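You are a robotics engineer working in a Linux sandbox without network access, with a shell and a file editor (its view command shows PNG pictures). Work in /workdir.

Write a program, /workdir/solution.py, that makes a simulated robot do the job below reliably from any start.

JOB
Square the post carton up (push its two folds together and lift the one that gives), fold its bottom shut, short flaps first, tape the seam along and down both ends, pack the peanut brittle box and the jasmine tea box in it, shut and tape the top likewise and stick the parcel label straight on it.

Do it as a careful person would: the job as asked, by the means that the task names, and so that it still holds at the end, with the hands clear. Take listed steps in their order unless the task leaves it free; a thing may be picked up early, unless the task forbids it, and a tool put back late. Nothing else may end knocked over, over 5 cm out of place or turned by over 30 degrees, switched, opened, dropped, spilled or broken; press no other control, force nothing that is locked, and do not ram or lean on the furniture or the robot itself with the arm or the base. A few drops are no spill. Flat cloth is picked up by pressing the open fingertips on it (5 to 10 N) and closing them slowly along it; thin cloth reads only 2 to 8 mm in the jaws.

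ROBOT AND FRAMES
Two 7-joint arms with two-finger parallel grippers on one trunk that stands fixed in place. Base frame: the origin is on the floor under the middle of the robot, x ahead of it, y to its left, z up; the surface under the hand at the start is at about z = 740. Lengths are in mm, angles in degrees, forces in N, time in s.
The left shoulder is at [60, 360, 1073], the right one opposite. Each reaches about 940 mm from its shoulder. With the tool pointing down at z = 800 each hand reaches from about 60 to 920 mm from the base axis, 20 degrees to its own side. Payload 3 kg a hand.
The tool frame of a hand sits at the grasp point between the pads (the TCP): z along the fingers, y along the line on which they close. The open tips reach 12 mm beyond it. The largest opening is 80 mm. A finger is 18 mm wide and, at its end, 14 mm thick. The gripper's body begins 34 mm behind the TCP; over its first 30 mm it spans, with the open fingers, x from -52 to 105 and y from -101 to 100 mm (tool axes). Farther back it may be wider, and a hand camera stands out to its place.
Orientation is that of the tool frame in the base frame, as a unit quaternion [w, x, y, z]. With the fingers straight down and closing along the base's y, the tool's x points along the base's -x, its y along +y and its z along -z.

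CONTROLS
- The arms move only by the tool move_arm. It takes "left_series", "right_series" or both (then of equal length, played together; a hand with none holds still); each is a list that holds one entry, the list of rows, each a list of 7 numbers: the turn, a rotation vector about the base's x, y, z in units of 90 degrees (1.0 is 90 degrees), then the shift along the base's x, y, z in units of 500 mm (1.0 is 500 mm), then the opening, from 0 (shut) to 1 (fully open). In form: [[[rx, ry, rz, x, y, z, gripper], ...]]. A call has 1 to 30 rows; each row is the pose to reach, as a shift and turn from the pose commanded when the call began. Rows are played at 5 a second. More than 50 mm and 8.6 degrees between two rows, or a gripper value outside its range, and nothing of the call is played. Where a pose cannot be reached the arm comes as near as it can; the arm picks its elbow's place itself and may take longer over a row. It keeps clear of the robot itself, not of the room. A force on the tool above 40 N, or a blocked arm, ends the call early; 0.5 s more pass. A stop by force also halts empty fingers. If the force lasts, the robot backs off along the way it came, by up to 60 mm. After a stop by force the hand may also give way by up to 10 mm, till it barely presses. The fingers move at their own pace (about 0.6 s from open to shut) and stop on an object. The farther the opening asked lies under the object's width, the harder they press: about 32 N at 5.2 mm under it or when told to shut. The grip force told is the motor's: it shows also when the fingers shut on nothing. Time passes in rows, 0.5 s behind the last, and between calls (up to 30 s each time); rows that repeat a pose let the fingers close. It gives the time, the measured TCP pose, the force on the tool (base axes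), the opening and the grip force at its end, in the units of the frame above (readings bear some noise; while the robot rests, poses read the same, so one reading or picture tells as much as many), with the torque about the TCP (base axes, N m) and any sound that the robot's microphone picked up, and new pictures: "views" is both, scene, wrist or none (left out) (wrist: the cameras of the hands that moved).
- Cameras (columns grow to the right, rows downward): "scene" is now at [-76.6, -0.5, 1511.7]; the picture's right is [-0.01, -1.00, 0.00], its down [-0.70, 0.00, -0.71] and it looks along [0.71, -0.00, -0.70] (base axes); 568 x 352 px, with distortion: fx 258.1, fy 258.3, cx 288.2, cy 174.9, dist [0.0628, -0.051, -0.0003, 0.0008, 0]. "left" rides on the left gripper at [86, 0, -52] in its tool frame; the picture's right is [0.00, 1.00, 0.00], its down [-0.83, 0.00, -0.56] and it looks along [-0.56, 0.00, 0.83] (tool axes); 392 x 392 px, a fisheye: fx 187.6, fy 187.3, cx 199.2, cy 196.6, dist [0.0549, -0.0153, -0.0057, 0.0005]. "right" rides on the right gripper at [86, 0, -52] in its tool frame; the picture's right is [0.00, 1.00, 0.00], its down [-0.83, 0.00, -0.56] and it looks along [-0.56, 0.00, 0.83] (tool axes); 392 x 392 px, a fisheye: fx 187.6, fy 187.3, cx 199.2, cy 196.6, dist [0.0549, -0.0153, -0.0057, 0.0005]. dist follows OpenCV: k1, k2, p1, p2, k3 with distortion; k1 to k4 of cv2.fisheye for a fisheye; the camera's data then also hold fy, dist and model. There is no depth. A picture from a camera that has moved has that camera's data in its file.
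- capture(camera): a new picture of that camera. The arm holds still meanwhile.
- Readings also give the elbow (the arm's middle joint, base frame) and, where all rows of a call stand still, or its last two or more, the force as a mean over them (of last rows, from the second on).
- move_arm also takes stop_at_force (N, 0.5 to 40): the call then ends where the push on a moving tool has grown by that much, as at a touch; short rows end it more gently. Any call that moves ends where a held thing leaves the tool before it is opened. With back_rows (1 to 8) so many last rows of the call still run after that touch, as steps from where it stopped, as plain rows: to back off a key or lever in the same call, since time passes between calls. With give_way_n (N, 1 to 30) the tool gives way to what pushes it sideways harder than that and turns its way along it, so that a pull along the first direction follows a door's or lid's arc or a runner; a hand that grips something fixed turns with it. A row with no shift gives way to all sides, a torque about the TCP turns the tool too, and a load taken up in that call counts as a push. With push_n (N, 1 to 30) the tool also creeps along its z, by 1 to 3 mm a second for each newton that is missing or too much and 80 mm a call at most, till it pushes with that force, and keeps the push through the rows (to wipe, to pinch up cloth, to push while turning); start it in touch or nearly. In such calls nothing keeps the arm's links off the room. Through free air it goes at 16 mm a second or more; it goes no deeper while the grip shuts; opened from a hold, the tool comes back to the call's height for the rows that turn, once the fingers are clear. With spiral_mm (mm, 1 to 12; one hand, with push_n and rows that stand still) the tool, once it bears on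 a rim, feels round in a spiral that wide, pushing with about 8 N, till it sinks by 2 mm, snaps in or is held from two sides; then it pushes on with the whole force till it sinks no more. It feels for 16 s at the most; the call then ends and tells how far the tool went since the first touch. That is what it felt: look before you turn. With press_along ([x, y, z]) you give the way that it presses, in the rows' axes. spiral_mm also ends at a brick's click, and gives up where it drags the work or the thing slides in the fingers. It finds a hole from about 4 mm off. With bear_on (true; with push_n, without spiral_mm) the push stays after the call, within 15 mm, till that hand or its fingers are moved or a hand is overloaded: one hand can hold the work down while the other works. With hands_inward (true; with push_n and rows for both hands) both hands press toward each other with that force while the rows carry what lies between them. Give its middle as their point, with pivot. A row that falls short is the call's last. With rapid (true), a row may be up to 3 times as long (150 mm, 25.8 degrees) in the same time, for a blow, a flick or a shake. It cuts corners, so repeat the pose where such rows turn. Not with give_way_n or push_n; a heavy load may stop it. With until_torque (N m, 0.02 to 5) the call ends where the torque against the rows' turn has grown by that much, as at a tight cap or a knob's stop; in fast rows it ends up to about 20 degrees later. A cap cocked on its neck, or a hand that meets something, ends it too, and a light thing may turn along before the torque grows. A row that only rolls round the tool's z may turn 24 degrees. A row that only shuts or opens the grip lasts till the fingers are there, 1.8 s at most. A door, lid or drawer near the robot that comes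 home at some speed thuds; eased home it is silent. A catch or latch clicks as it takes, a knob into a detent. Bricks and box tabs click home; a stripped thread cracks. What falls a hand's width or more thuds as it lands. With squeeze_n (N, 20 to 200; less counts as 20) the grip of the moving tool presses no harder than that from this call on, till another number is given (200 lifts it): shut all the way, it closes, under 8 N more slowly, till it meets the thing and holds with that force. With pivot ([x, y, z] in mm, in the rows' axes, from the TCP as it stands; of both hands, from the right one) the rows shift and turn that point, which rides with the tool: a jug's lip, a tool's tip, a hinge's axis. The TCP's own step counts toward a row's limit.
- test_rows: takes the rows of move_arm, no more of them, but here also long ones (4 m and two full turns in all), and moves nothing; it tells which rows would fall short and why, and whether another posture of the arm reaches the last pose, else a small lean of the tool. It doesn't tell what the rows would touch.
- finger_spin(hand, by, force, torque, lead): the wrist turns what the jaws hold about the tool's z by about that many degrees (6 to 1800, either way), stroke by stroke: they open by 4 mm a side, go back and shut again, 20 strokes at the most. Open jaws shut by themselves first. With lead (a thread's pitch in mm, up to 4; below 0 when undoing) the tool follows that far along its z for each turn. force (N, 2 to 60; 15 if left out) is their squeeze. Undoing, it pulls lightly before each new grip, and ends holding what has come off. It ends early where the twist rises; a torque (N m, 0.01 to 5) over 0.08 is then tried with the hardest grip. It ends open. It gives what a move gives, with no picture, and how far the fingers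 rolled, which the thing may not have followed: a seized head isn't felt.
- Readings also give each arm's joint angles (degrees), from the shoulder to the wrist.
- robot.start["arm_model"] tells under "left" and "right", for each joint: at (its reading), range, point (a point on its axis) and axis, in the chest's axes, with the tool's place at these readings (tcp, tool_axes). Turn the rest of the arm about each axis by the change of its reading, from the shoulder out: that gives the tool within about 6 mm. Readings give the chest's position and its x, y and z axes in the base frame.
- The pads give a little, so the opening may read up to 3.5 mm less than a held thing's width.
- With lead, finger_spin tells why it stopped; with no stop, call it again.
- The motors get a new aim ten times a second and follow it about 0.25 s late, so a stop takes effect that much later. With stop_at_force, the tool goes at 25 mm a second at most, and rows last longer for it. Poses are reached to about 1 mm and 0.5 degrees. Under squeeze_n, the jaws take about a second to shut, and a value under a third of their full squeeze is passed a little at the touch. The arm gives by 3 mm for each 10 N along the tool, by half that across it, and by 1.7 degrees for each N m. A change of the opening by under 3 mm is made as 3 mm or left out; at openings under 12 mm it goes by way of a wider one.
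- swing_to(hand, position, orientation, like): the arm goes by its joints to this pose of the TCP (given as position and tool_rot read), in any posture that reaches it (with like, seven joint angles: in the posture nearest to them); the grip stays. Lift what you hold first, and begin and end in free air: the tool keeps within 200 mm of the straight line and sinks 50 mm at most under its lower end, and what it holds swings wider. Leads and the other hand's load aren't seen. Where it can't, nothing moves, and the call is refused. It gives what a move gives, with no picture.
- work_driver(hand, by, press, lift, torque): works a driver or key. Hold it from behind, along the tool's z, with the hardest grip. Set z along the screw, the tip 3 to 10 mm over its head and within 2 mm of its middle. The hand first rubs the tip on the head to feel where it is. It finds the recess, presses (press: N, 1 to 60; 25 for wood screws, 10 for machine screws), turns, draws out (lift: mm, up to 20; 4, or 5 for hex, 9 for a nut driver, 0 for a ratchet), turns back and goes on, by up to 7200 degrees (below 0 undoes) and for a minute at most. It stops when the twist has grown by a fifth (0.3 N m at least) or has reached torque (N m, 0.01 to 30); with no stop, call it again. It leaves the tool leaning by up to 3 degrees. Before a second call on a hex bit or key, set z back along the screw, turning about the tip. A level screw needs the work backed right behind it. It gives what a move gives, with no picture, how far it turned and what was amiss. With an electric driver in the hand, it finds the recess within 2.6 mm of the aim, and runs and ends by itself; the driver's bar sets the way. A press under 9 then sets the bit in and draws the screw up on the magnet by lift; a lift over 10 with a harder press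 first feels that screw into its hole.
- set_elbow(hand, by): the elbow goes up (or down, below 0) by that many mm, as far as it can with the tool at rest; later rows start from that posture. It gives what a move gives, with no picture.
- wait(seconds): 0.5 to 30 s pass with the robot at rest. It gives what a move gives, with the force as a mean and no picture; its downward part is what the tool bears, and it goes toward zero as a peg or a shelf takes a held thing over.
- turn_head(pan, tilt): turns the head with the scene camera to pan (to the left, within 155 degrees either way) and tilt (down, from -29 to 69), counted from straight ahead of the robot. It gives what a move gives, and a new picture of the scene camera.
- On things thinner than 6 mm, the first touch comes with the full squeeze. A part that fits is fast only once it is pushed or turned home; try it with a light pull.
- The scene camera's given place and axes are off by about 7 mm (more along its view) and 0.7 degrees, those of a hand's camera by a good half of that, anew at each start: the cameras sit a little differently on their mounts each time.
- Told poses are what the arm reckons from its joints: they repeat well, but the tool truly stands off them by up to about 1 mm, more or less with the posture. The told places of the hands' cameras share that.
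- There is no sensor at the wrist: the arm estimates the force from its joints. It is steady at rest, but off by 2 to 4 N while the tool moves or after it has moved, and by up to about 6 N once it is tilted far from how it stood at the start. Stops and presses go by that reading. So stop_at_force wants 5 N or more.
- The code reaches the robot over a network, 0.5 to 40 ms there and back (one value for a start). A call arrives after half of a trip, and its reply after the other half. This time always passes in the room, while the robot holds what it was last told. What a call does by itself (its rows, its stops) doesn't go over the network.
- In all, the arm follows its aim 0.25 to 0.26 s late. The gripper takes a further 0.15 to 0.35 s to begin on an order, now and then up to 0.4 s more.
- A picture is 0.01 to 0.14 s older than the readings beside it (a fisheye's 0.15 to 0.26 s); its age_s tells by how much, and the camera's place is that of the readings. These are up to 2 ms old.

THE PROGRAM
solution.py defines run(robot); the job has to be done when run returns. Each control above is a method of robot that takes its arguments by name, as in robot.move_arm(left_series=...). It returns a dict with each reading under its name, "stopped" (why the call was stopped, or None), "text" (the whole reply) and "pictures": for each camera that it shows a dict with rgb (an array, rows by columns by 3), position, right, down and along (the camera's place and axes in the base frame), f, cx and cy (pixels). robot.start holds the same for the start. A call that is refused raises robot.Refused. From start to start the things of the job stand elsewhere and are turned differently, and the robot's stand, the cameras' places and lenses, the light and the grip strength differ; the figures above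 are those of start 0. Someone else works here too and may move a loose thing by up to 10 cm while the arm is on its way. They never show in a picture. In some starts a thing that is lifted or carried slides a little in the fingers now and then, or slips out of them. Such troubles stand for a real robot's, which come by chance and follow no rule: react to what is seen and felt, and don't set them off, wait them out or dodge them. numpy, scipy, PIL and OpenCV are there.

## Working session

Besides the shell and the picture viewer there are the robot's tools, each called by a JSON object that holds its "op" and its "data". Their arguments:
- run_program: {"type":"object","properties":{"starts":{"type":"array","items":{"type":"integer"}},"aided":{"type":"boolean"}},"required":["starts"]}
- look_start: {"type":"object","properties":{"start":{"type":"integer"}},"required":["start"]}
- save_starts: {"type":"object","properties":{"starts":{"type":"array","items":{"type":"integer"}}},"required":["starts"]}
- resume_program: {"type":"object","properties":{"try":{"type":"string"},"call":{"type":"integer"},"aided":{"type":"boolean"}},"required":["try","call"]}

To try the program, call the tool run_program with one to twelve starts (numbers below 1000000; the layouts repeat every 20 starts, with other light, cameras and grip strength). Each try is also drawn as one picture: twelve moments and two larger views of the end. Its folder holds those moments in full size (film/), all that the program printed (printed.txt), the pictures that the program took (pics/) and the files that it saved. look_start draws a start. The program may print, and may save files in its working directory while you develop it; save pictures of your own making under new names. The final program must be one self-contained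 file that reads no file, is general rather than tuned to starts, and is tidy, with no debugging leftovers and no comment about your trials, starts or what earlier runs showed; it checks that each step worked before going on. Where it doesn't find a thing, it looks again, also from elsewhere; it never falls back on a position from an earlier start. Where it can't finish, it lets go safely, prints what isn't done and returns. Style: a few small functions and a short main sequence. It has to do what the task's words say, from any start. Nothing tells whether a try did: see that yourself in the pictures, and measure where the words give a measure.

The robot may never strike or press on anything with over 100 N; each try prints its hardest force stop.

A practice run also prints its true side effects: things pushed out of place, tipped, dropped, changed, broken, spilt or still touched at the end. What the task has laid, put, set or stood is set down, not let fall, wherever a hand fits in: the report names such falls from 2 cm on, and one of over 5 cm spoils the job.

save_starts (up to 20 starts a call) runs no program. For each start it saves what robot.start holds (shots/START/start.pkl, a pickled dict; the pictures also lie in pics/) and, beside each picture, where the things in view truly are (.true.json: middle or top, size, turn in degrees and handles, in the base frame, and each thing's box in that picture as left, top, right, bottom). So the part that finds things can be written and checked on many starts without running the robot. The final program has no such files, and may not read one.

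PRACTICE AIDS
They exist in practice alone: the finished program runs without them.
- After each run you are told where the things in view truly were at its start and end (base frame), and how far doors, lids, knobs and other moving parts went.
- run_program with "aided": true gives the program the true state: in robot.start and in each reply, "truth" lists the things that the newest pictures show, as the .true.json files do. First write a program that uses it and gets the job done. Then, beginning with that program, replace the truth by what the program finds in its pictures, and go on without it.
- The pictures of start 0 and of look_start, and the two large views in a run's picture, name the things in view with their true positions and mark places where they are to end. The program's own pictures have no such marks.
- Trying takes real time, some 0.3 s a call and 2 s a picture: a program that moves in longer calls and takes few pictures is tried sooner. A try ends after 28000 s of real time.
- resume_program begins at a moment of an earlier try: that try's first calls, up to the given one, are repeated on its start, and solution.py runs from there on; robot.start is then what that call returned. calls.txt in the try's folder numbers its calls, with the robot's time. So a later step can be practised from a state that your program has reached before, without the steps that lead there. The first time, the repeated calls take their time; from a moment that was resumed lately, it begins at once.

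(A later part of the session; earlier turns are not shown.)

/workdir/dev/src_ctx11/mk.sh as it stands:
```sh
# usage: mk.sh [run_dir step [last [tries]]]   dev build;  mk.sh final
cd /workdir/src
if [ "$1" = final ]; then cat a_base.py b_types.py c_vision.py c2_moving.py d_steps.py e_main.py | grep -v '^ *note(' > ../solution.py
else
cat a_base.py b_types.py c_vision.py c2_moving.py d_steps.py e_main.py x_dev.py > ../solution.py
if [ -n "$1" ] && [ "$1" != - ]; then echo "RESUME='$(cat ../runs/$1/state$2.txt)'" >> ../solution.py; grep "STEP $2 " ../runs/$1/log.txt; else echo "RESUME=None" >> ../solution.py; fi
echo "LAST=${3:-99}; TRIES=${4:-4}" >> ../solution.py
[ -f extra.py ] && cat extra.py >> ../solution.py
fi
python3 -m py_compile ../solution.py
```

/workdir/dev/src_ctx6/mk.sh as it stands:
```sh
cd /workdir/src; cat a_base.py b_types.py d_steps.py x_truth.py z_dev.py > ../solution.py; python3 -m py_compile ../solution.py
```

View /tmp/m.png

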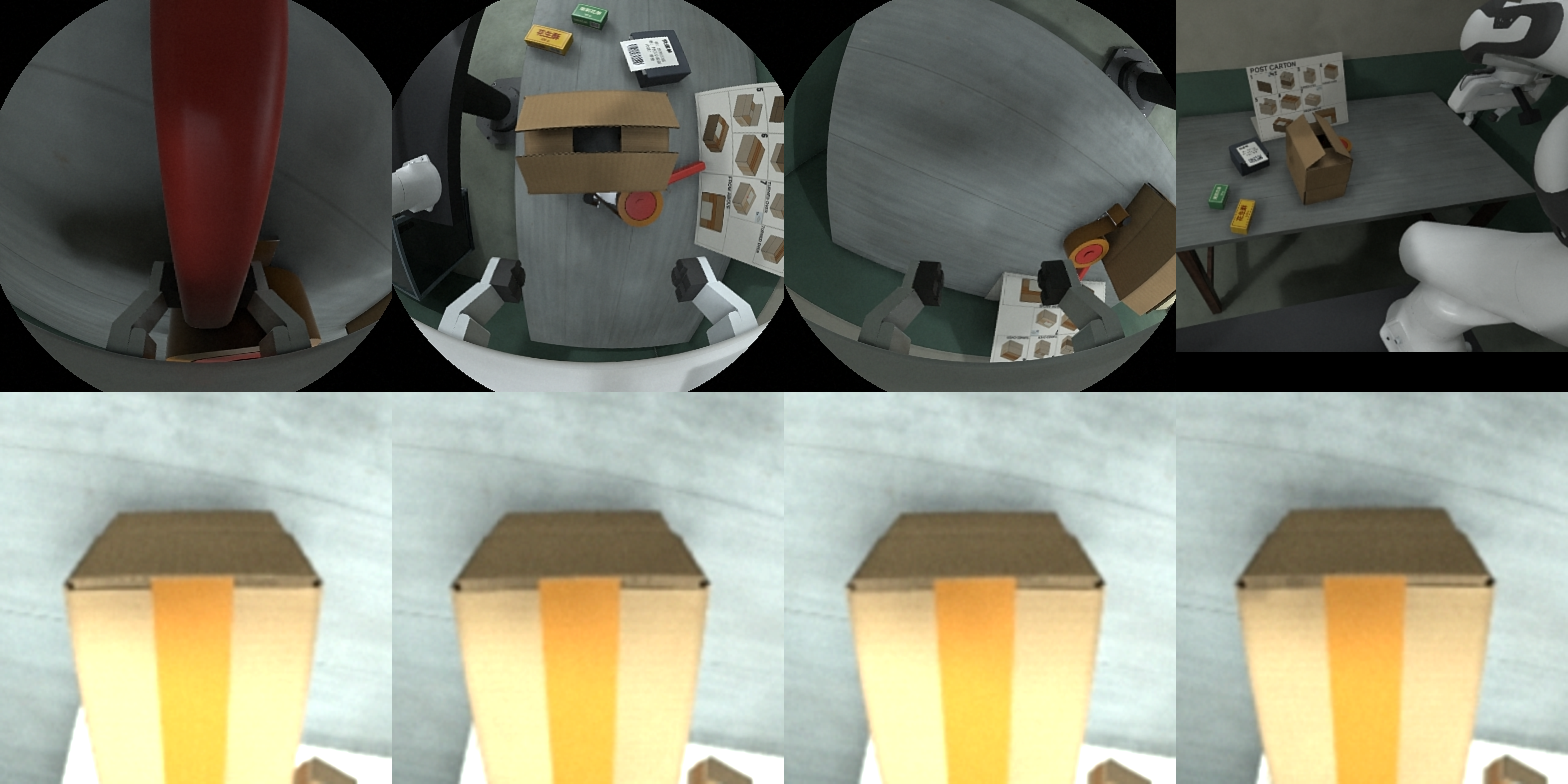

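```bash
cd /workdir; ls; ls dev src; wc -l src/*.py solution.py; ls -d runs/* 2>/dev/null | tail -5; cat src/mk.sh; cat dev/rep.sh
```

```text
__pycache__
dev
pics
runs
shots
solution.py
src
start0
dev:
all.sh
c1.py
c2.py
c3.py
c4.py
c4b.py
c5.py
c6.py
c7.py
c8.py
cam.py
crop.py
dry.py
dry2.py
ev.py
extra_far.py
farx.sh
final_099.py
final_100.py
fl.py
g1.py
g2.py
k1.py
k10.py
k2.py
k3.py
k4.py
k5.py
k6.py
k7.py
k8.py
k9.py
kin.py
last.py
lay.py
lib0.py
lib1.py
mont.py
off.py
p1.py
reg.py
reg2.py
rep.sh
sg.py
sq.py
src_ctx11
src_ctx6
sub.py
sv.py
sw.py
t1.py
t2.py
t3.py
t4.py
t5.py
t6.py
tp.py
v.py
ver.py
world.py
z1.py
z2.py
z3.py

src:
a_base.py
b_types.py
c2_moving.py
c_vision.py
d_steps.py
e_main.py
mk.sh
x_dev.py
x_truth.py
z_dev.py
z_whole.py
   258 src/a_base.py
    35 src/b_types.py
   301 src/c2_moving.py
   236 src/c_vision.py
   636 src/d_steps.py
    49 src/e_main.py
    57 src/x_dev.py
    61 src/x_truth.py
    36 src/z_dev.py
    20 src/z_whole.py
  1505 solution.py
  3194 total
runs/100_start119
runs/100_start121
runs/100_start129
runs/100_start130
runs/100_start137
# usage: mk.sh [run_dir step [last [tries]]]   dev build;  mk.sh final
cd /workdir/src
body() { cat a_base.py; for f in b_types.py c_vision.py c2_moving.py d_steps.py e_main.py; do echo; echo; cat $f; done; }
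squeeze() { python3 -c "import sys,re; sys.stdout.write(re.sub(r'\n{4,}', '\n\n\n', sys.stdin.read()))"; }
if [ "$1" = final ]; then body | grep -v '^ *note(' | squeeze > ../solution.py
else
body > ../solution.py; cat x_dev.py >> ../solution.py
if [ -n "$1" ] && [ "$1" != - ]; then echo "RESUME='$(cat ../runs/$1/state$2.txt)'" >> ../solution.py; grep "STEP $2 " ../runs/$1/log.txt; else echo "RESUME=None" >> ../solution.py; fi
echo "LAST=${3:-99}; TRIES=${4:-4}" >> ../solution.py
[ -f extra.py ] && cat extra.py >> ../solution.py
fi
python3 -m py_compile ../solution.py
cd /workdir/runs; for d in $1_*; do echo "== $d: $(grep -c . $d/calls.txt) calls"; grep -h "Backing\|NOT DONE\| DONE\| gun (\| goods (\| label (\|drag\| sag \|taped" $d/log.txt | sed 's/np.float64//g; s/array//g; s/  */ /g; s/\(\.[0-9]\)[0-9]*/\1/g' | cut -c1-150 | tr '\n' ';'; echo; done
```

```bash
cd /workdir/src; cat a_base.py b_types.py
```

```text
"""Squares up a post carton, shuts and tapes its bottom, packs it, shuts and tapes its top, and labels it.

Lengths are in mm and angles in degrees. A pose is (position, rotation matrix, opening in mm) of a hand.
"""
import re
from collections import namedtuple
from functools import partial
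from itertools import product

import cv2
import numpy as np
from numpy.linalg import norm
from scipy.ndimage import map_coordinates
from scipy.optimize import least_squares
from scipy.spatial.transform import Rotation

HANDS = ("left", "right")
X, Y, Z = np.eye(3)
TABLE = 740.0
BOARD = 3.5                         # thickness of the card
LENGTH, WIDTH, DEPTH = 220.0, 150.0, 101.0
FLAP = 75.0
END, SIDE = 111.5, 76.75            # from the carton's middle to the hinges of its short and long flaps
SHORT_DROP = 4.0                    # the short flaps hinge that much nearer to the middle of the walls
FLAPS = ("left", "right", "near", "far")
BOTTOM_UP = TABLE + FLAP + DEPTH + 1    # heights of the upper hinges
UPRIGHT = TABLE + BOARD / 2 + DEPTH
TIP = 12.0                          # the fingertips reach that far beyond the TCP


class Failed(Exception):
    """A step did not work."""


# ---------------------------------------------------------------- geometry

def vec(*values):
    return np.array(values, float)


def unit(v):
    return np.asarray(v, float) / norm(v)


def sin(angle):
    return np.sin(np.radians(angle))


def cos(angle):
    return np.cos(np.radians(angle))


def turn(axis, angle):
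    return Rotation.from_rotvec(unit(axis) * np.radians(angle)).as_matrix()


def heading(yaw):
    """The level directions along and to the left of a yaw."""
    return vec(cos(yaw), sin(yaw), 0), vec(-sin(yaw), cos(yaw), 0)


def bearing(v):
    return np.degrees(np.arctan2(v[1], v[0]))


def tool(z, y):
    """The tool's rotation with the fingers along z, closing along y."""
    z = unit(z)
    y = unit(y - z * np.dot(y, z))
    return np.column_stack([np.cross(y, z), y, z])


def put(spot, rotation, point, opening=None):
    """The pose that puts a spot of the hand (tool frame) at a point."""
    return point - rotation @ vec(*spot), rotation, opening


def shifted(pose, shift):
    return (pose[0] + shift, *pose[1:])


def opened(pose, opening):
    return pose[0], pose[1], opening


# ---------------------------------------------------------------- the arms

DOWN = tool(-Z, Y)
CLEAR = 1090.0                      # at this height a hand is clear of everything on the table
LENS = 86, 0, -52
SHOULDER = {"left": vec(60, 360, 1073), "right": vec(60, -360, 1073)}
PARKED = {"left": (vec(380, 330, 1120), DOWN, None), "right": (vec(380, -560, 1120), DOWN, None)}
POSTURE = {                         # joint angles that keep each task away from the joints' ends
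    "left parked": [0, -43, 0, 150, 0, 73, 0], "right parked": [-30, -32, 0, 142, 0, 69, -30],
    "pinch": [80, 45, -10, 105, -115, 70, 68], "fold": [19, 42, 16, 96, 108, 61, -144],
    "hold seam": [89, 44, -39, 85, -21, 37, 78], "hold side": [43, 44, 0, 81, 59, 35, -91],
    "above": [-15, 0, 15, 118, 22, 66, 78], "pinch side": [75, 25, -10, 121, -106, 74, -30],
    "left clamp": [16, 25, 16, 119, 113, 66, -150], "right clamp": [-8, 22, -21, 124, 70, 111, -151],
    "left spread": [52, 33, -11, 89, 42, 43, -73], "right spread": [35, 4, -38, 127, 40, 57, -117],
    "stick label": [48, 36, 3, 100, -61, 32, 11], "pinch label": [45, 25, -5, 115, -100, 45, 45],
    "pack": [65, 15, -35, 112, 45, 50, 100], "rim": [50, 33, -5, 75, -10, 60, 55],
}


def as_row(pose, origin):
    """A pose in the units of move_arm."""
    turned = Rotation.from_matrix(pose[1] @ origin[1].T).as_rotvec()
    return np.r_[turned / (np.pi / 2), (pose[0] - origin[0]) / 500, pose[2] / 80].tolist()


class Arms:
    """Plays waypoints on the robot and keeps track of what was commanded."""

    def __init__(self, robot):
        self.robot, self.state = robot, robot.start
        self.pose = {hand: (*self.measured(hand), min(80.0, self.width(hand))) for hand in HANDS}
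        self.taken = {}             # for a hand that holds something, the pose and posture in which it took it
        self.unplayed = {}          # the rest of a move that was stopped

    def measured(self, hand):
        w, x, y, z = self.state[hand + "_tool_rot"]
        return vec(*self.state[hand + "_position"]), Rotation.from_quat([x, y, z, w]).as_matrix()

    def width(self, hand):
        return self.state[hand + "_grip_width"]

    def rows(self, waypoints, step, swivel):
        """Even rows through the waypoints; the hands pass theirs together."""
        now = {hand: self.pose[hand] for hand in waypoints}
        rows = {hand: [] for hand in waypoints}
        for k in range(max(map(len, waypoints.values()))):
            legs = {}
            for hand, poses in waypoints.items():
                p, r, opening = poses[min(k, len(poses) - 1)]
                legs[hand] = p - now[hand][0], Rotation.from_matrix(r @ now[hand][1].T).as_rotvec(), opening
            count = max(max(norm(d) / step, np.degrees(norm(v)) / swivel) for d, v, _ in legs.values())
            for hand, (d, v, opening) in legs.items():
                p, r, before = now[hand]
                opening = before if opening is None else opening
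                for t in np.linspace(0, 1, max(1, int(np.ceil(count))) + 1)[1:]:
                    now[hand] = p + d * t, Rotation.from_rotvec(v * t).as_matrix() @ r, opening
                    rows[hand].append(now[hand])
        return rows

    def move(self, step=40.0, swivel=7.5, hold=0, left=None, right=None, **options):
        """Moves through a pose or a list of poses for each hand. Returns why it ended early, or None."""
        waypoints = {hand: poses if isinstance(poses, list) else [poses]
                     for hand, poses in zip(HANDS, (left, right)) if poses is not None}
        rows = {hand: r + r[-1:] * hold for hand, r in self.rows(waypoints, step, swivel).items()}
        for first in range(0, len(next(iter(rows.values()))), 30):
            series = {}
            for hand in rows:
                part = rows[hand][first:first + 30]
                series[hand + "_series"] = [[as_row(pose, self.pose[hand]) for pose in part]]
                self.pose[hand] = part[-1]
            self.state = self.robot.move_arm(views="none", **series, **options)
            reason = self.state["stopped"] or self.shortfall()
            if reason or "push_n" in options:
                for hand in HANDS if reason else rows:
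                    self.pose[hand] = (*self.measured(hand), self.pose[hand][2])
            if reason:
                row = re.search(r"in row (\d+)", reason)
                self.unplayed = {hand: rows[hand][first + (int(row[1]) - 1 if row else 0):] for hand in rows}
                return reason
        return None

    def shortfall(self):
        misses = re.findall(r"short by ([\d.]+) mm and ([\d.]+) degrees", self.state["text"])
        return "a pose is out of reach" if any(float(mm) > 6 or float(angle) > 4 for mm, angle in misses) else None

    def go(self, **arguments):
        """A move that has to reach its end."""
        reason = self.move(**arguments)
        if reason:
            raise Failed(reason)

    def go_through(self, bearing_down=0, **arguments):
        """A move that goes on after a jolt. A jolt also ends the left hand's bearing down, so that is renewed."""
        for _ in range(3):
            reason = self.move(**arguments)
            if not reason:
                return
            if "limit" not in reason:
                break
            arguments.update(self.unplayed)
            if bearing_down:
                self.bear_down("left", bearing_down)
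        raise Failed(reason)

    def rise(self, hand, height, **arguments):
        """Straight up to that height, unless the hand is higher."""
        if self.pose[hand][0][2] < height - 1:
            self.go(**{hand: shifted(self.pose[hand], Z * (height - self.pose[hand][0][2]))}, **arguments)

    def touch(self, hand, pose, force=6):
        """Creeps toward the pose until the hand touches. Returns how far short of the pose that was."""
        reason = self.move(step=3, stop_at_force=force, **{hand: pose})
        if not reason or "force" not in reason:
            raise Failed(reason or "the %s hand touched nothing" % hand)
        return norm(self.pose[hand][0] - pose[0])

    def bear_down(self, hand, force):
        self.go(hold=8, push_n=force, press_along=[0, 0, -1], bear_on=True, **{hand: self.pose[hand]})

    def grip(self, hand, opening, squeeze=200):
        self.taken.pop(hand, None)
        self.move(hold=3, squeeze_n=squeeze, **{hand: opened(self.pose[hand], opening)})

    def holds(self, hand, force=2):
        return self.width(hand) > 1.5 and self.state[hand + "_gripper_force"] > force

    def take(self, hand, name, thinnest, thickest, openings=(0,)):
        """Grips a thing; one that could be crushed, by steps and no further than it takes to hold it."""
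        grasp = self.pose[hand]
        for opening in openings:
            self.grip(hand, opening, 20 if opening else 200)
            if self.holds(hand, 5.5):
                break
        if not (self.holds(hand) and thinnest < self.width(hand) < thickest):
            self.grip(hand, grasp[2])
            raise Failed("the %s is not between the fingers" % name)
        self.taken[hand] = grasp, list(self.state[hand + "_joint angles"])

    def swing(self, hand, pose, like):
        """Goes to the pose by the joints, in the posture nearest to the angles given. Where there is no way, the hand
        goes by its parking place, and where there is none to that, it first edges toward it."""
        if pose[2] is not None and pose[2] != self.pose[hand][2]:
            self.grip(hand, pose[2])
        for _ in range(5):
            if self.swung(hand, pose, like):
                return
            if not self.swung(hand, PARKED[hand], POSTURE[hand + " parked"]):
                self.edge_home(hand)
        raise Failed("the %s hand finds no way" % hand)

    def edge_home(self, hand):
        """Goes part of the way to the parking place, and bends the wrist forward if it is bent back."""
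        self.rise(hand, CLEAR)
        position, rotation, opening = self.pose[hand]
        *_, bend, roll = self.state[hand + "_joint angles"]
        rotation = rotation @ turn(heading(roll if hand == "left" else -roll)[1], max(0, 15 - bend))
        self.move(**{hand: (position + (PARKED[hand][0] + Z * 50 - position) / 3, rotation, opening)})

    def swung(self, hand, pose, like):
        x, y, z, w = map(float, Rotation.from_matrix(pose[1]).as_quat())
        try:
            self.state = self.robot.swing_to(hand=hand, position=pose[0].tolist(), orientation=[w, x, y, z], like=like)
        except self.robot.Refused:
            return False
        self.pose[hand] = (*self.measured(hand), self.pose[hand][2])
        if self.state["stopped"]:
            raise Failed(self.state["stopped"])
        return True

    def picture(self, camera):
        return self.robot.capture(camera=camera)["pictures"][camera]


class Carton(namedtuple("Carton", "middle yaw hinge skew flaps", defaults=(90.0, (0.0, 0.0, 0.0, 0.0)))):
    """The standing carton: its middle on the floor plan, the yaw of its seam, the height of its long flaps' hinges,
    the angle between its walls, and how far the left, right, near and far flap are folded in."""

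    @property
    def along(self):
        return heading(self.yaw)[0]

    @property
    def across(self):
        return heading(self.yaw)[1]

    def at(self, x, y, z):
        return self.middle + self.along * x + self.across * y + Z * (self.hinge + z)

    def folded(self, **angles):
        return self._replace(flaps=tuple(angles.get(name, angle) for name, angle in zip(FLAPS, self.flaps)))


class Thing(namedtuple("Thing", "middle yaw size")):
    """An upright block on the table."""

    def outline(self):
        steps = np.linspace(-0.5, 0.5, 9)
        ring = [(a, b, 0) for t in steps for s in (-0.5, 0.5) for a, b in ((t, s), (s, t))]
        return self.middle + (np.array(ring) * self.size) @ turn(Z, self.yaw).T + Z * TABLE

    def gap(self, points):
        """How near the points come to it; below zero they are in it. Heights are sure, so they count fourfold."""
        local = (points - self.middle) @ turn(Z, self.yaw)
        outside = np.abs(local[:, :2]) - vec(*self.size[:2]) / 2
        aside = norm(np.maximum(outside, 0), axis=1) + np.minimum(outside.max(axis=1), 0)
        return np.maximum(aside, 4 * (local[:, 2] - TABLE - self.size[2])).min()
```

```bash
cd /workdir/src; cat c_vision.py
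```

```text
# ---------------------------------------------------------------- shapes
# A shape is an array of blocks; a block is a corner and the three edges that leave it.

CORNERS = np.array([(1, *corner) for corner in product((0, 1), repeat=3)], float)
EDGES = np.array([(1, *np.roll((t, *ends), k)) for k in range(3) for ends in product((0, 1), repeat=2)
                  for t in np.linspace(0.03, 0.97, 16)])


def block(middle, size, yaw=0):
    edges = (turn(Z, yaw) * size).T
    return np.array([[middle - edges.sum(axis=0) / 2, *edges]])


def placed(shape, x, y, yaw):
    shape = shape @ turn(Z, yaw).T
    shape[:, 0] += x, y, TABLE
    return shape


def tube(skew, upper=(0, 0, 0, 0), lower=(0, 0, 0, 0)):
    """The carton about its middle, with its walls along z. Its flaps are folded in by these angles."""
    slant = heading(skew)[0]
    walls = ((X, Y, slant * WIDTH / 2), (X, -Y, -slant * WIDTH / 2),
             (slant, np.cross(Z, slant), -X * LENGTH / 2), (slant, np.cross(slant, Z), X * LENGTH / 2))
    blocks = []
    for k, (way, outward, middle) in enumerate(walls):
        span, height = (LENGTH, DEPTH) if k < 2 else (WIDTH, DEPTH - 2 * SHORT_DROP)
        blocks.append([middle - way * span / 2 - Z * height / 2, way * span, outward * BOARD, Z * height])
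        for up, angle in (Z, upper[k]), (-Z, lower[k]):
            face, width = outward * cos(angle) + up * sin(angle), span - 2 * BOARD
            corner = middle + (outward - face) * BOARD / 2 + up * height / 2 - way * width / 2
            blocks.append([corner, way * width, face * BOARD, (up * cos(angle) - outward * sin(angle)) * FLAP])
    return np.array(blocks)


def lying_shape(x, y, yaw, skew):
    """The carton on a long wall; with little skew it is flat."""
    shape = tube(skew) @ np.array([-Y, Z, -X])
    shape[:, 0, 2] += WIDTH / 2 * sin(skew) + BOARD
    return placed(shape, x, y, yaw)


def standing_shape(hinge, x, y, yaw, skew, *flaps):
    shape = tube(skew, flaps, [0 if hinge > TABLE + DEPTH + 20 else 90] * 4)
    shape[:, 0, 2] += hinge - TABLE - DEPTH / 2
    return placed(shape, x, y, yaw)


def on_end_shape(x, y, yaw, *flaps):
    """The carton on a short wall, its open end toward the robot."""
    shape = tube(90, flaps, [90] * 4) @ np.array([Z, Y, -X])
    shape[:, 0, 2] += LENGTH / 2 + BOARD
    return placed(shape, x, y, yaw)


Kind = namedtuple("Kind", "size blocks colour yaws")
PEANUT, TEA, GUN, LABEL = "peanut brittle box", "jasmine tea box", "tape gun", "parcel label"
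KINDS = {
    PEANUT: Kind((110, 52, 36), block(Z * 18, (110, 52, 36)), "yellow", range(0, 180, 10)),
    TEA: Kind((80, 50, 40), block(Z * 20, (80, 50, 40)), "green", range(0, 180, 10)),
    GUN: Kind((306, 124, 58), np.vstack([block(vec(-89, -17, 29), (128, 22, 30))] + [
        block(vec(34, 10, 47), (102, 27.3, 20), yaw) for yaw in range(0, 180, 30)]), "gun", range(-90, 91, 10)),
    LABEL: Kind((114, 76, 75), block(Z * 75, (114, 76, 0.2)), "white", range(-60, 61, 10)),
}


# ---------------------------------------------------------------- finding shapes in pictures

def project(picture, points):
    x, y, z = np.moveaxis((points - picture["position"]) @ picture["axes"].T, -1, 0)
    k = picture["dist"]
    if picture["model"] == "fisheye":
        radius = np.hypot(x, y) + 1e-9
        angle = np.arctan2(radius, z)
        scale = np.polyval([*k[::-1], 1], np.minimum(angle, 1.4) ** 2) * angle / radius
    else:
        scale = np.polyval([k[4], k[1], k[0], 1], np.minimum((x ** 2 + y ** 2) / z ** 2, 2)) / z
    return np.float32(x * scale * picture["f"] + picture["cx"]), np.float32(y * scale * picture["fy"] + picture["cy"])


def colours_at(picture, points):
    return cv2.remap(np.float32(picture["rgb"]), *project(picture, points), cv2.INTER_LINEAR)


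def grid(xs, ys, z=TABLE):
    return np.stack(np.meshgrid(xs, ys, [z]), -1)[:, :, 0]


def remounted(picture, error):
    """The picture with its camera shifted along and turned about its own axes."""
    axes = Rotation.from_rotvec(-np.radians(error[3:])).as_matrix() @ picture["axes"]
    return dict(picture, position=picture["position"] + error[:3] @ picture["axes"], axes=axes)


def table_grey(picture):
    """The commonest hue on the table is that of its grey top."""
    rgb = cv2.blur(colours_at(picture, grid(np.arange(520, 760, 4), np.arange(-750, 350, 4))), (3, 3)).reshape(-1, 3)
    rgb = rgb[rgb.min(axis=1) > 40]
    hues = np.log(rgb[:, ::2] / rgb[:, 1:2])
    return np.median(rgb[max((norm(hues - hue, axis=1) < 0.05 for hue in hues[::50]), key=np.sum)], axis=0)


def coloured(rgb, colour):
    """Marks the pixels of a colour; the table's grey is 1."""
    r, g, b = np.moveaxis(rgb + 0.02, -1, 0)
    warmth = (r - b) / (r + b)
    hue = (g - b) / np.maximum(r - b, 0.01)                 # glare leaves it as it is
    return {"card": (warmth > 0.14) & (g > 0.55 * r) & (r > 0.08), "gun": (warmth > 0.15) & (g < 0.71 * r) & (r > 0.15),
            "yellow": (warmth > 0.12) & (hue > 0.6) & (r > 0.5), "green": (g > 1.12 * r) & (g > 1.1 * b),
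            "white": (b > np.clip(0.8 * b.max(), 1.1, 1.3)) & (abs(warmth) < 0.2)}[colour]


def square(reach, pitch):
    return np.ones([int(reach / pitch) * 2 + 1] * 2)


class Plan:
    """The part of a picture round a shape, laid out on a level plane, with the pixels of one colour marked."""

    def __init__(self, picture, shape, colour, margin, pitch):
        corners = (CORNERS @ shape).reshape(-1, 3)
        self.picture, self.pitch, self.origin = picture, pitch, Z * corners[:, 2].mean()
        seen = self.pixels(corners) * pitch
        low, high = seen.min(axis=0) - margin, seen.max(axis=0) + margin
        self.origin[:2] = low
        xs, ys = (np.arange(start, stop, pitch) for start, stop in zip(low, high))
        self.rgb = colours_at(picture, grid(xs, ys, self.origin[2]))
        self.mask = self.marked(colour)
        if colour != "card":                    # fills the print in
            self.mask = cv2.morphologyEx(self.mask, cv2.MORPH_CLOSE, square(7, pitch))
        if colour == "yellow" and corners[:, 2].min() < TABLE + 1:      # in glare or shade it looks like card
            self.mask |= cv2.dilate(self.mask, square(18, pitch)) & self.marked("card")

    def marked(self, colour):
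        return cv2.medianBlur(np.uint8(coloured(self.rgb, colour)), 3)

    def pixels(self, points):
        eye = self.picture["position"]
        rays = points - eye
        on_plane = eye + rays * (self.origin[2] - eye[2]) / np.minimum(rays[..., 2:], -20)
        return (on_plane - self.origin)[..., :2] / self.pitch

    def cover(self, shape):
        image = np.zeros_like(self.mask)
        for corners in self.pixels(CORNERS @ shape):
            cv2.fillConvexPoly(image, cv2.convexHull(np.int32(corners * 16)), 1, shift=4)
        return image

    def mismatch(self, shape):
        """The area in which a shape and the marked pixels differ."""
        return np.sum(self.cover(shape) != self.mask) * self.pitch ** 2

    def depth(self, mask):
        """How far each pixel lies inside a mask, in mm."""
        inside, outside = (np.minimum(cv2.distanceTransform(m, cv2.DIST_L2, 5), 500) for m in (mask, 1 - mask))
        return cv2.GaussianBlur(inside - outside, (0, 0), 1) * self.pitch

    def sample(self, image, points):
        return map_coordinates(image, self.pixels(points).T[::-1], output=float, order=1, mode="nearest")

    def outline(self, shape):
        """Which points of a shape's edges make its outline."""
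        long_enough = np.repeat(norm(shape[:, 1:], axis=2) > 10, len(EDGES) // 3)
        cover = cv2.morphologyEx(self.cover(shape), cv2.MORPH_CLOSE, square(5, self.pitch))
        return long_enough & (self.sample(self.depth(cover), (EDGES @ shape).reshape(-1, 3)) < 1.6 * self.pitch)


def search(plan, shape, guess, yaws):
    """The values (x, y, yaw, ...) at which a shape matches the marked pixels best."""
    best = -1, guess
    for yaw in yaws:
        cover = plan.cover(shape(*guess[:2], yaw, *guess[3:]))
        x, y, w, h = cv2.boundingRect(cv2.dilate(cover, np.ones((9, 9))))
        scores = cv2.matchTemplate(np.float32(plan.mask), np.float32(cover[y:y + h, x:x + w]), cv2.TM_CCOEFF_NORMED)
        _, score, _, (u, v) = cv2.minMaxLoc(scores)
        if score > best[0]:
            best = score, vec(guess[0] + (u - x) * plan.pitch, guess[1] + (v - y) * plan.pitch, yaw, *guess[3:])
    return best[1]


def fit(plans, shape_in, guess, spread):
    """Fits a shape's outline to the marked pixels. Returns its values and the share of the outline that agrees."""
    depths = [plan.depth(plan.mask) for plan in plans]
    guess, spread = np.r_[guess, 0], np.r_[spread, 0.5]         # the last value is the margin that blur adds
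    values = guess

    def misses(values):
        return np.concatenate([plan.sample(depth, (EDGES @ shape_in(plan, values[:-1])).reshape(-1, 3)[outline])
                               for plan, depth, outline in zip(plans, depths, outlines)]) - values[-1]

    for reach in vec(8, 4, 2, 1.5) * plans[0].pitch:
        outlines = [plan.outline(shape_in(plan, values[:-1])) for plan in plans]
        values = least_squares(lambda v: np.r_[np.tanh(misses(v) / reach) * reach, 3 * (v - guess) / spread],
                               values, x_scale=spread, ftol=1e-4, max_nfev=25).x
    return values[:-1], np.mean(abs(misses(values)) < 2 * reach)


def locate(picture, shape, colour, guess, spread, reach, yaws):
    """Looks for a shape within reach of a guess. Returns its values and the share of its outline that agrees."""
    pitch = np.clip(norm(picture["position"] - (*guess[:2], TABLE)) / picture["f"] * 0.65, 1, 3)
    for margin in reach, 50:
        guess = search(Plan(picture, shape(*guess), colour, margin, 3.5), shape, guess, yaws)
        plan = Plan(picture, shape(*guess), colour, 70, pitch)
        for k in np.flatnonzero(spread[3:] >= 10) + 3:       # folds that may stand at any angle
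            angles = guess[k] + np.arange(-90, 91, 10)
            guess = min((np.r_[guess[:k], angle, guess[k + 1:]] for angle in angles if -70 < angle < 100),
                        key=lambda values: plan.mismatch(shape(*values)) + 15 * abs(values[k] - guess[k]))
    return fit([plan], lambda _, values: shape(*values), guess, spread)


def calibrate(pictures, flat, spread):
    """Fits a camera's mount to its pictures of the flat carton. Returns the mount, the carton and the agreement."""
    def as_seen(plan, values):
        told, true = plan.picture, remounted(plan.picture, values[4:])
        shape = lying_shape(*values[:4])
        shape[:, 0] -= true["position"]
        shape = shape @ true["axes"].T @ told["axes"]
        shape[:, 0] += told["position"]
        return shape

    pitch = 1.25 if pictures[0]["model"] == "fisheye" else 3
    plans = [Plan(picture, lying_shape(*flat), "card", 60, pitch) for picture in pictures]
    values, share = fit(plans, as_seen, np.r_[flat, np.zeros(6)], spread)
    return values[4:], values[:4], share


def edge_across(picture, xs, ys, levels):
    """The line (slope, x at y = 0) across the table on which the brightness rises most clearly between two levels."""
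    def rises(slope):
        points = grid(xs, ys)
        points[..., 0] += (points[..., 1] - ys.mean()) * slope
        blue = np.clip(colours_at(picture, points)[..., 2], *levels)
        return (blue[:, 4:] - blue[:, :-4]).mean(axis=0)

    slope = max(np.arange(-0.45, 0.46, 0.015), key=lambda slope: rises(slope).max())
    return vec(slope, xs[rises(slope).argmax() + 2] - ys.mean() * slope)
```

```bash
cd /workdir/src; cat c2_moving.py
```

```text
# ---------------------------------------------------------------- moving about

def overhand(hand, pose):
    """A plain posture, elbow up, for a pose with the fingers more or less down."""
    side = 1 if hand == "left" else -1
    shoulder = -bearing(pose[0] - SHOULDER[hand])
    return [side * shoulder, 15, 0, 110, 0, 60, (side * (shoulder + bearing(pose[1][:, 1]) - 90) + 209) % 360 - 209]


def stretch(hand, pose):
    """How far the wrist is from the shoulder."""
    return norm(pose[0] - pose[1][:, 2] * 210 - SHOULDER[hand])


def at_height(pose, height):
    return shifted(pose, Z * (height - pose[0][2]))


def park(arms, *hands):
    for hand in hands:
        if norm(arms.pose[hand][0] - PARKED[hand][0]) > 5:
            if arms.pose[hand][0][2] < CLEAR:
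                arms.move(**{hand: at_height(arms.pose[hand], CLEAR)})
            arms.swing(hand, PARKED[hand], POSTURE[hand + " parked"])


def set_down(arms, hand, grasp):
    """Lowers what the hand holds till it stands, and lets go."""
    arms.go(step=20, **{hand: opened(shifted(grasp, Z * 15), None)})
    arms.move(step=3, stop_at_force=6, **{hand: opened(shifted(grasp, -Z * 5), None)})
    arms.grip(hand, grasp[2])


def back_off(arms):
    """Leaves the hands empty and out of the way."""
    arms.state = arms.robot.wait(seconds=1)
    for hand in "right", "left":
        if hand in arms.taken and arms.holds(hand):
            grasp, posture = arms.taken[hand]
            arms.rise(hand, 1000, step=25)
            arms.swing(hand, opened(at_height(grasp, max(1000, grasp[0][2] + 40)), None), posture)
            set_down(arms, hand, grasp)
        arms.taken.pop(hand, None)
        if arms.pose[hand][0][2] < CLEAR:
            arms.move(step=10, **{hand: shifted(arms.pose[hand], -arms.pose[hand][1][:, 2] * 40)})
        park(arms, hand)


def leaning(along, angle):
    """Fingers down and closing along a line; the hand leans to the right of it, which raises its camera."""
    return turn(along, angle) @ tool(-Z, along)


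def from_side(along, side, pitch):
    """Pointing across the carton from its left (side 1) or right (-1), pitched down, the camera below."""
    return tool(-Z * sin(pitch) - np.cross(Z, along) * side * cos(pitch), along * side)


def pitched(ahead):
    """Closing vertically, and pitched to keep the hand's body off the table."""
    return tool(ahead - Z, Z)


def overlook(hand, point, roll=0):
    """A pose within reach from which the hand's camera looks down at a point of the floor plan."""
    way = (point - SHOULDER[hand])[:2]
    ahead, left = heading(bearing(way))
    back = max(130, norm(way) - 540)
    sight = ahead * back - Z * 320
    rotation = turn(sight, roll) @ turn(left, 24 - bearing((320, back))) @ tool(-Z, left)
    return put(LENS, rotation, point + Z * TABLE - sight, 80)


def room(pose, others):
    """How near the lowest points of the hand come to the other things."""
    rail = [(x, y, -34) for x in (-20, 20) for y in range(-100, 101, 10)]
    fingers = [(x, side * (pose[2] / 2 + y), z) for x in (-9, 9) for side in (-1, 1)
               for y, z in ((14, 12), (19, -2), (32, -20))]
    bracket = [(x, y, -40) for x in (-52, 60, 100) for y in (-16, 0, 16)]
    wrist = [(44 * cos(a), 44 * sin(a), -105) for a in range(0, 360, 30)]
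    points = pose[0] + np.array(rail + fingers + bracket + wrist) @ pose[1].T
    return min(other.gap(points) for other in others)


# ---------------------------------------------------------------- looking

TABLE_MIDDLE, TABLE_REACH = vec(650, -150), 650
CARTON_YAWS = range(-45, 46, 5)
LOOSE = vec(30, 30, 15)                                 # how far a fit may stray from its guess in x, y and yaw
GRIP, ROLLER = vec(-33, -17, 0), vec(141.5, -50.5, 0)   # in the gun's frame: x to its head, z up as it lies
HANDLE = 22.0                                           # its width


def gun_grasp(gun):
    return gun.middle + turn(Z, gun.yaw) @ GRIP + Z * (TABLE + 29), turn(Z, gun.yaw) @ DOWN, 50


class Eyes:
    """Finds things with the cameras and remembers where it saw them last."""

    def __init__(self, arms):
        self.arms, self.grey, self.mount = arms, {}, {}
        self.things, self.places, self.gun_home = {}, {}, None
        self.front = self.leaflet = None                # the lines that bound the free part of the table
        self.flat = self.ended = self.box = None        # the carton lying, on its end and standing

    def picture(self, camera):
        picture = self.arms.picture(camera)
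        picture["axes"] = np.array([picture[axis] for axis in ("right", "down", "along")])
        if camera not in self.grey:
            self.grey[camera] = table_grey(picture)
        return remounted(dict(picture, rgb=picture["rgb"] / self.grey[camera]), self.mount.get(camera, np.zeros(6)))

    def overview(self):
        park(self.arms, *HANDS)
        return self.picture("scene")

    def view(self, hand, pose, like=None):
        """The hand camera's picture from a pose."""
        self.arms.rise(hand, min(CLEAR, pose[0][2]) - 60)
        position, rotation, _ = self.arms.pose[hand]
        if norm(pose[0] - position) > 300 or Rotation.from_matrix(pose[1] @ rotation.T).magnitude() > 0.5:
            self.arms.swing(hand, pose, like or overhand(hand, pose))
        self.arms.go(hold=2, **{hand: pose})
        return self.picture(hand)

    def from_above(self, height, x, y, yaw):
        along, across = heading(yaw)
        return self.view("right", (vec(x, y, height) - across * 70, leaning(along, 20), 80), POSTURE["above"])

    def find(self, name, shape, colour, guess, spread, yaws, look):
        """Looks from near at where a thing should be; if it is not there, searches the table and looks again, at last
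        from other places."""
        for aside in (0, 0), (0, 0), (0, -90), (80, 0), (-70, -60):
            values, share = locate(look(*guess[:2] + aside, guess[2]), shape, colour, guess, spread, 130, yaws)
            if share > 0.55 and norm(values[:2] - guess[:2]) < 40:
                return values
            if share <= 0.55:
                anywhere = np.r_[TABLE_MIDDLE, guess[2:]]
                values, share = locate(self.overview(), shape, colour, anywhere, spread, TABLE_REACH, yaws)
            if share > 0.55:
                guess = values
        raise Failed("the %s is not to be seen" % name)

    def calibrate(self):
        """The flat carton shows how each camera sits on its mount."""
        self.mount = {}
        self.arms.state = self.arms.robot.turn_head(pan=-10, tilt=47)
        mount, place = {}, vec(30, 30, 10, 0.1)
        anywhere = vec(*TABLE_MIDDLE, 0, 2)
        flat, _ = locate(self.overview(), lying_shape, "card", anywhere, place, TABLE_REACH, CARTON_YAWS)
        for hand in HANDS:              # a camera's first picture gives its grey
            self.picture(hand)
        for camera in "right", "left", "scene":
            if camera == "scene":
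                pictures, slack = [self.overview()], (5, 5, 9, 0.6, 0.6, 0.6)
            else:
                pictures = [self.view(camera, overlook(camera, vec(*flat[:2], 0), roll)) for roll in (-70, 0, 70)]
                slack = 3, 3, 5, 0.3, 0.3, 0.3
                park(self.arms, camera)
            if camera == "right":
                flat, _ = locate(pictures[1], lying_shape, "card", flat, place, 130, CARTON_YAWS)
            mount[camera], flat, share = calibrate(pictures, flat, np.r_[place, slack])
            if share < 0.7:
                raise Failed("the flat carton is not to be seen")
            place = np.full(4, 0.1)
        self.mount, self.flat = mount, flat

    def survey(self):
        scene = self.overview()
        self.front = edge_across(scene, np.arange(250, 580, 3), np.arange(-400, 250, 5), (0.5, 0.9))
        self.leaflet = edge_across(scene, np.arange(660, 1020, 3), np.arange(-420, -120, 5), (0.85, 1.15))
        for name, kind in KINDS.items():
            (x, y, yaw), share = locate(scene, partial(placed, kind.blocks), kind.colour, vec(*TABLE_MIDDLE, 0),
                                        LOOSE, TABLE_REACH, kind.yaws)
            self.things[name] = Thing(vec(x, y, 0), yaw, kind.size)
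            if share < 0.6:
                self.thing(name)

    def thing(self, name):
        def look(x, y, yaw):
            thing = Thing(vec(x, y, 0), yaw, kind.size)
            if name == GUN:
                return self.view("right", shifted(gun_grasp(thing), Z * 240))
            return self.view("left", overlook("left", thing.middle))

        kind, last = KINDS[name], self.things[name]
        x, y, yaw = self.find(name, partial(placed, kind.blocks), kind.colour, vec(*last.middle[:2], last.yaw),
                              LOOSE, kind.yaws, look)
        self.things[name] = Thing(vec(x, y, 0), yaw, kind.size)
        return self.things[name]

    def obstacles(self, *but):
        """The blocks that the loose things and the label's feeder take up."""
        parts = {LABEL: [(0, 0, (114, 76, 75.5)), (26, 0, (120, 118, 75.5))],
                 GUN: [(-89, -17, (128, 24, 45)), (34, 10, (98, 98, 58)), (115, -35, (80, 56, 58))]}
        return [Thing(thing.middle + turn(Z, thing.yaw) @ (x, y, 0), thing.yaw, size)
                for name, thing in self.things.items() if name not in but
                for x, y, size in parts.get(name, [(0, 0, thing.size)])]

    def lying(self):
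        """The middle, yaw and skew of the carton on its side."""
        self.flat = self.find("carton", lying_shape, "card", self.flat, vec(30, 30, 10, 10),
                              CARTON_YAWS, partial(self.from_above, 1050))
        return vec(*self.flat[:2], 0), self.flat[2], self.flat[3]

    def on_end(self):
        """The middle, yaw and left flap's angle of the carton on its end."""
        self.ended = self.find("carton", on_end_shape, "card", vec(*self.ended[:3], 0, 0, 0, 0),
                               vec(30, 30, 10, 5, 5, 5, 5), CARTON_YAWS, partial(self.from_above, 1120))
        return vec(*self.ended[:2], 0), self.ended[2], self.ended[3]

    def standing(self, expected=None):
        box = self.box = expected or self.box
        guess, spread = vec(*box.middle[:2], box.yaw, box.skew, *box.flaps), vec(30, 30, 10, 3, 10, 10, 10, 10)
        x, y, yaw, skew, *flaps = self.find("carton", partial(standing_shape, box.hinge), "card", guess, spread,
                                            box.yaw + np.arange(-40, 41, 4), partial(self.from_above, box.hinge + 215))
        self.box = Carton(vec(x, y, 0), yaw, box.hinge, skew, tuple(flaps))
        return self.box

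    def on_carton(self, name, height):
        """Where a thing lies in or on the carton (x, y, yaw in its frame), or None."""
        kind, box = KINDS[name], self.box
        blocks = kind.blocks + np.outer((1, 0, 0, 0), Z * height)
        guess = vec(*box.middle[:2], 0)
        for aside in -90, 70:
            picture = self.from_above(box.hinge + 215, *box.at(aside, 0, 0)[:2], box.yaw)
            (x, y, yaw), share = locate(picture, partial(placed, blocks), kind.colour, guess, LOOSE, 90, kind.yaws)
            x, y, _ = (vec(x, y, 0) - box.middle) @ turn(Z, box.yaw)
            if share > 0.5 and abs(x) < LENGTH / 2 and abs(y) < WIDTH / 2:
                return x, y, yaw - box.yaw
        return None

    def taped(self):
        """Whether tape, which is redder than the card beside it, runs along the seam and down both ends."""
        def redness(spots, *offsets):
            ys = [offset + y for offset in offsets for y in range(-10, 11, 2)]
            points = [[box.at(end * x, y, z) for x, z in spots] for y in ys]
            r, g, b = colours_at(picture, np.array(points)).mean(axis=(0, 1))
            return r * r / (g * b)

        box = self.standing(self.box.folded(left=90, right=90))
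        for end in -1, 1:
            picture = self.view("right", (box.at(end * 130, 0, 200), tool(-Z, -end * box.across), 80))
            for spots in [(x, 2) for x in range(70, 103, 2)], [(END + 2, -z) for z in range(16, 39, 2)]:
                note("taped", end, redness(spots, 0) / redness(spots, -48, 48))
                if redness(spots, 0) < 1.12 * redness(spots, -48, 48):
                    return False
        return True

    def handle_distance(self):
        """How far the gun's handle is from the right camera, going by how wide it looks."""
        picture = self.picture("right")
        window = grid(np.arange(-8, 9, 2), np.arange(-30, 30, 0.1), 40) @ self.arms.measured("right")[1].T
        r, g, _ = colours_at(picture, picture["position"] + window).T
        return 40 * HANDLE / max(1, np.median(np.sum(r > 1.8 * g, axis=1)) / 10)


# ---------------------------------------------------------------- choosing places

def slabs(*rectangles):
    """Points that fill level rectangles (x from, x to, y from, y to, height)."""
    def span(low, high):
        return np.linspace(low, high, (high - low) // 25 + 2)

    return np.vstack([grid(span(x0, x1), span(y0, y1), TABLE + z).reshape(-1, 3) for x0, x1, y0, y1, z in rectangles])


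# What the carton and the hands sweep round the place where it is squared up, and round the one where it is packed.
SQUARING = slabs((-126, 126, -187, 187, 0), (-15, 15, -210, 279, 10), (-15, 15, -253, 295, 45),
                 (-100, 100, -221, 221, 47), (-15, 15, -260, 305, 62))
WORKING = slabs((-125, 125, -90, 90, 0), (-320, -100, 0, 103, 47), (-180, 20, 0, 158, 64), (-85, -55, -175, 175, 47))


def roomiest(eyes, sweep, wished, yaw, margins):
    """The place (middle, yaw) near the wished one where a sweep is clear of all things. The margins to be kept besides
    follow from its distances to the table's edge, to the leaflet that stands at the back and to the two shoulders."""
    obstacles, sweep = eyes.obstacles(), sweep @ turn(Z, yaw).T

    def cost(middle):
        x, y, _ = middle
        gaps = [other.gap(middle + sweep) for other in obstacles]
        gaps += margins(x - np.polyval(eyes.front, y), np.polyval(eyes.leaflet, y - 60) - x,
                        *(norm((middle - SHOULDER[hand])[:2]) for hand in HANDS))
        return sum(min(gap - 12, 0) ** 2 for gap in gaps) + norm(middle - wished) / 2

    return min(wished + grid(np.arange(-130, 71, 10), np.arange(-100, 131, 10), 0).reshape(-1, 3), key=cost), yaw


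def squaring_place(eyes):
    return roomiest(eyes, SQUARING, vec(600, -290, 0), 0,
                    lambda edge, leaflet, left, right: [edge - 70, leaflet - 136, 885 - left])


def working_place(eyes, behind):
    """A place for the standing carton that leaves the gun that much room between its middle and the leaflet."""
    middle, yaw = roomiest(eyes, WORKING, vec(595, -240, 0), 7,
                           lambda edge, leaflet, left, right: [edge - 100, leaflet - behind, 830 - left, right - 482])
    return middle, yaw + np.clip((585 - middle[0]) / 8, 0, 6)   # near the robot, the right elbow needs the seam turned
```

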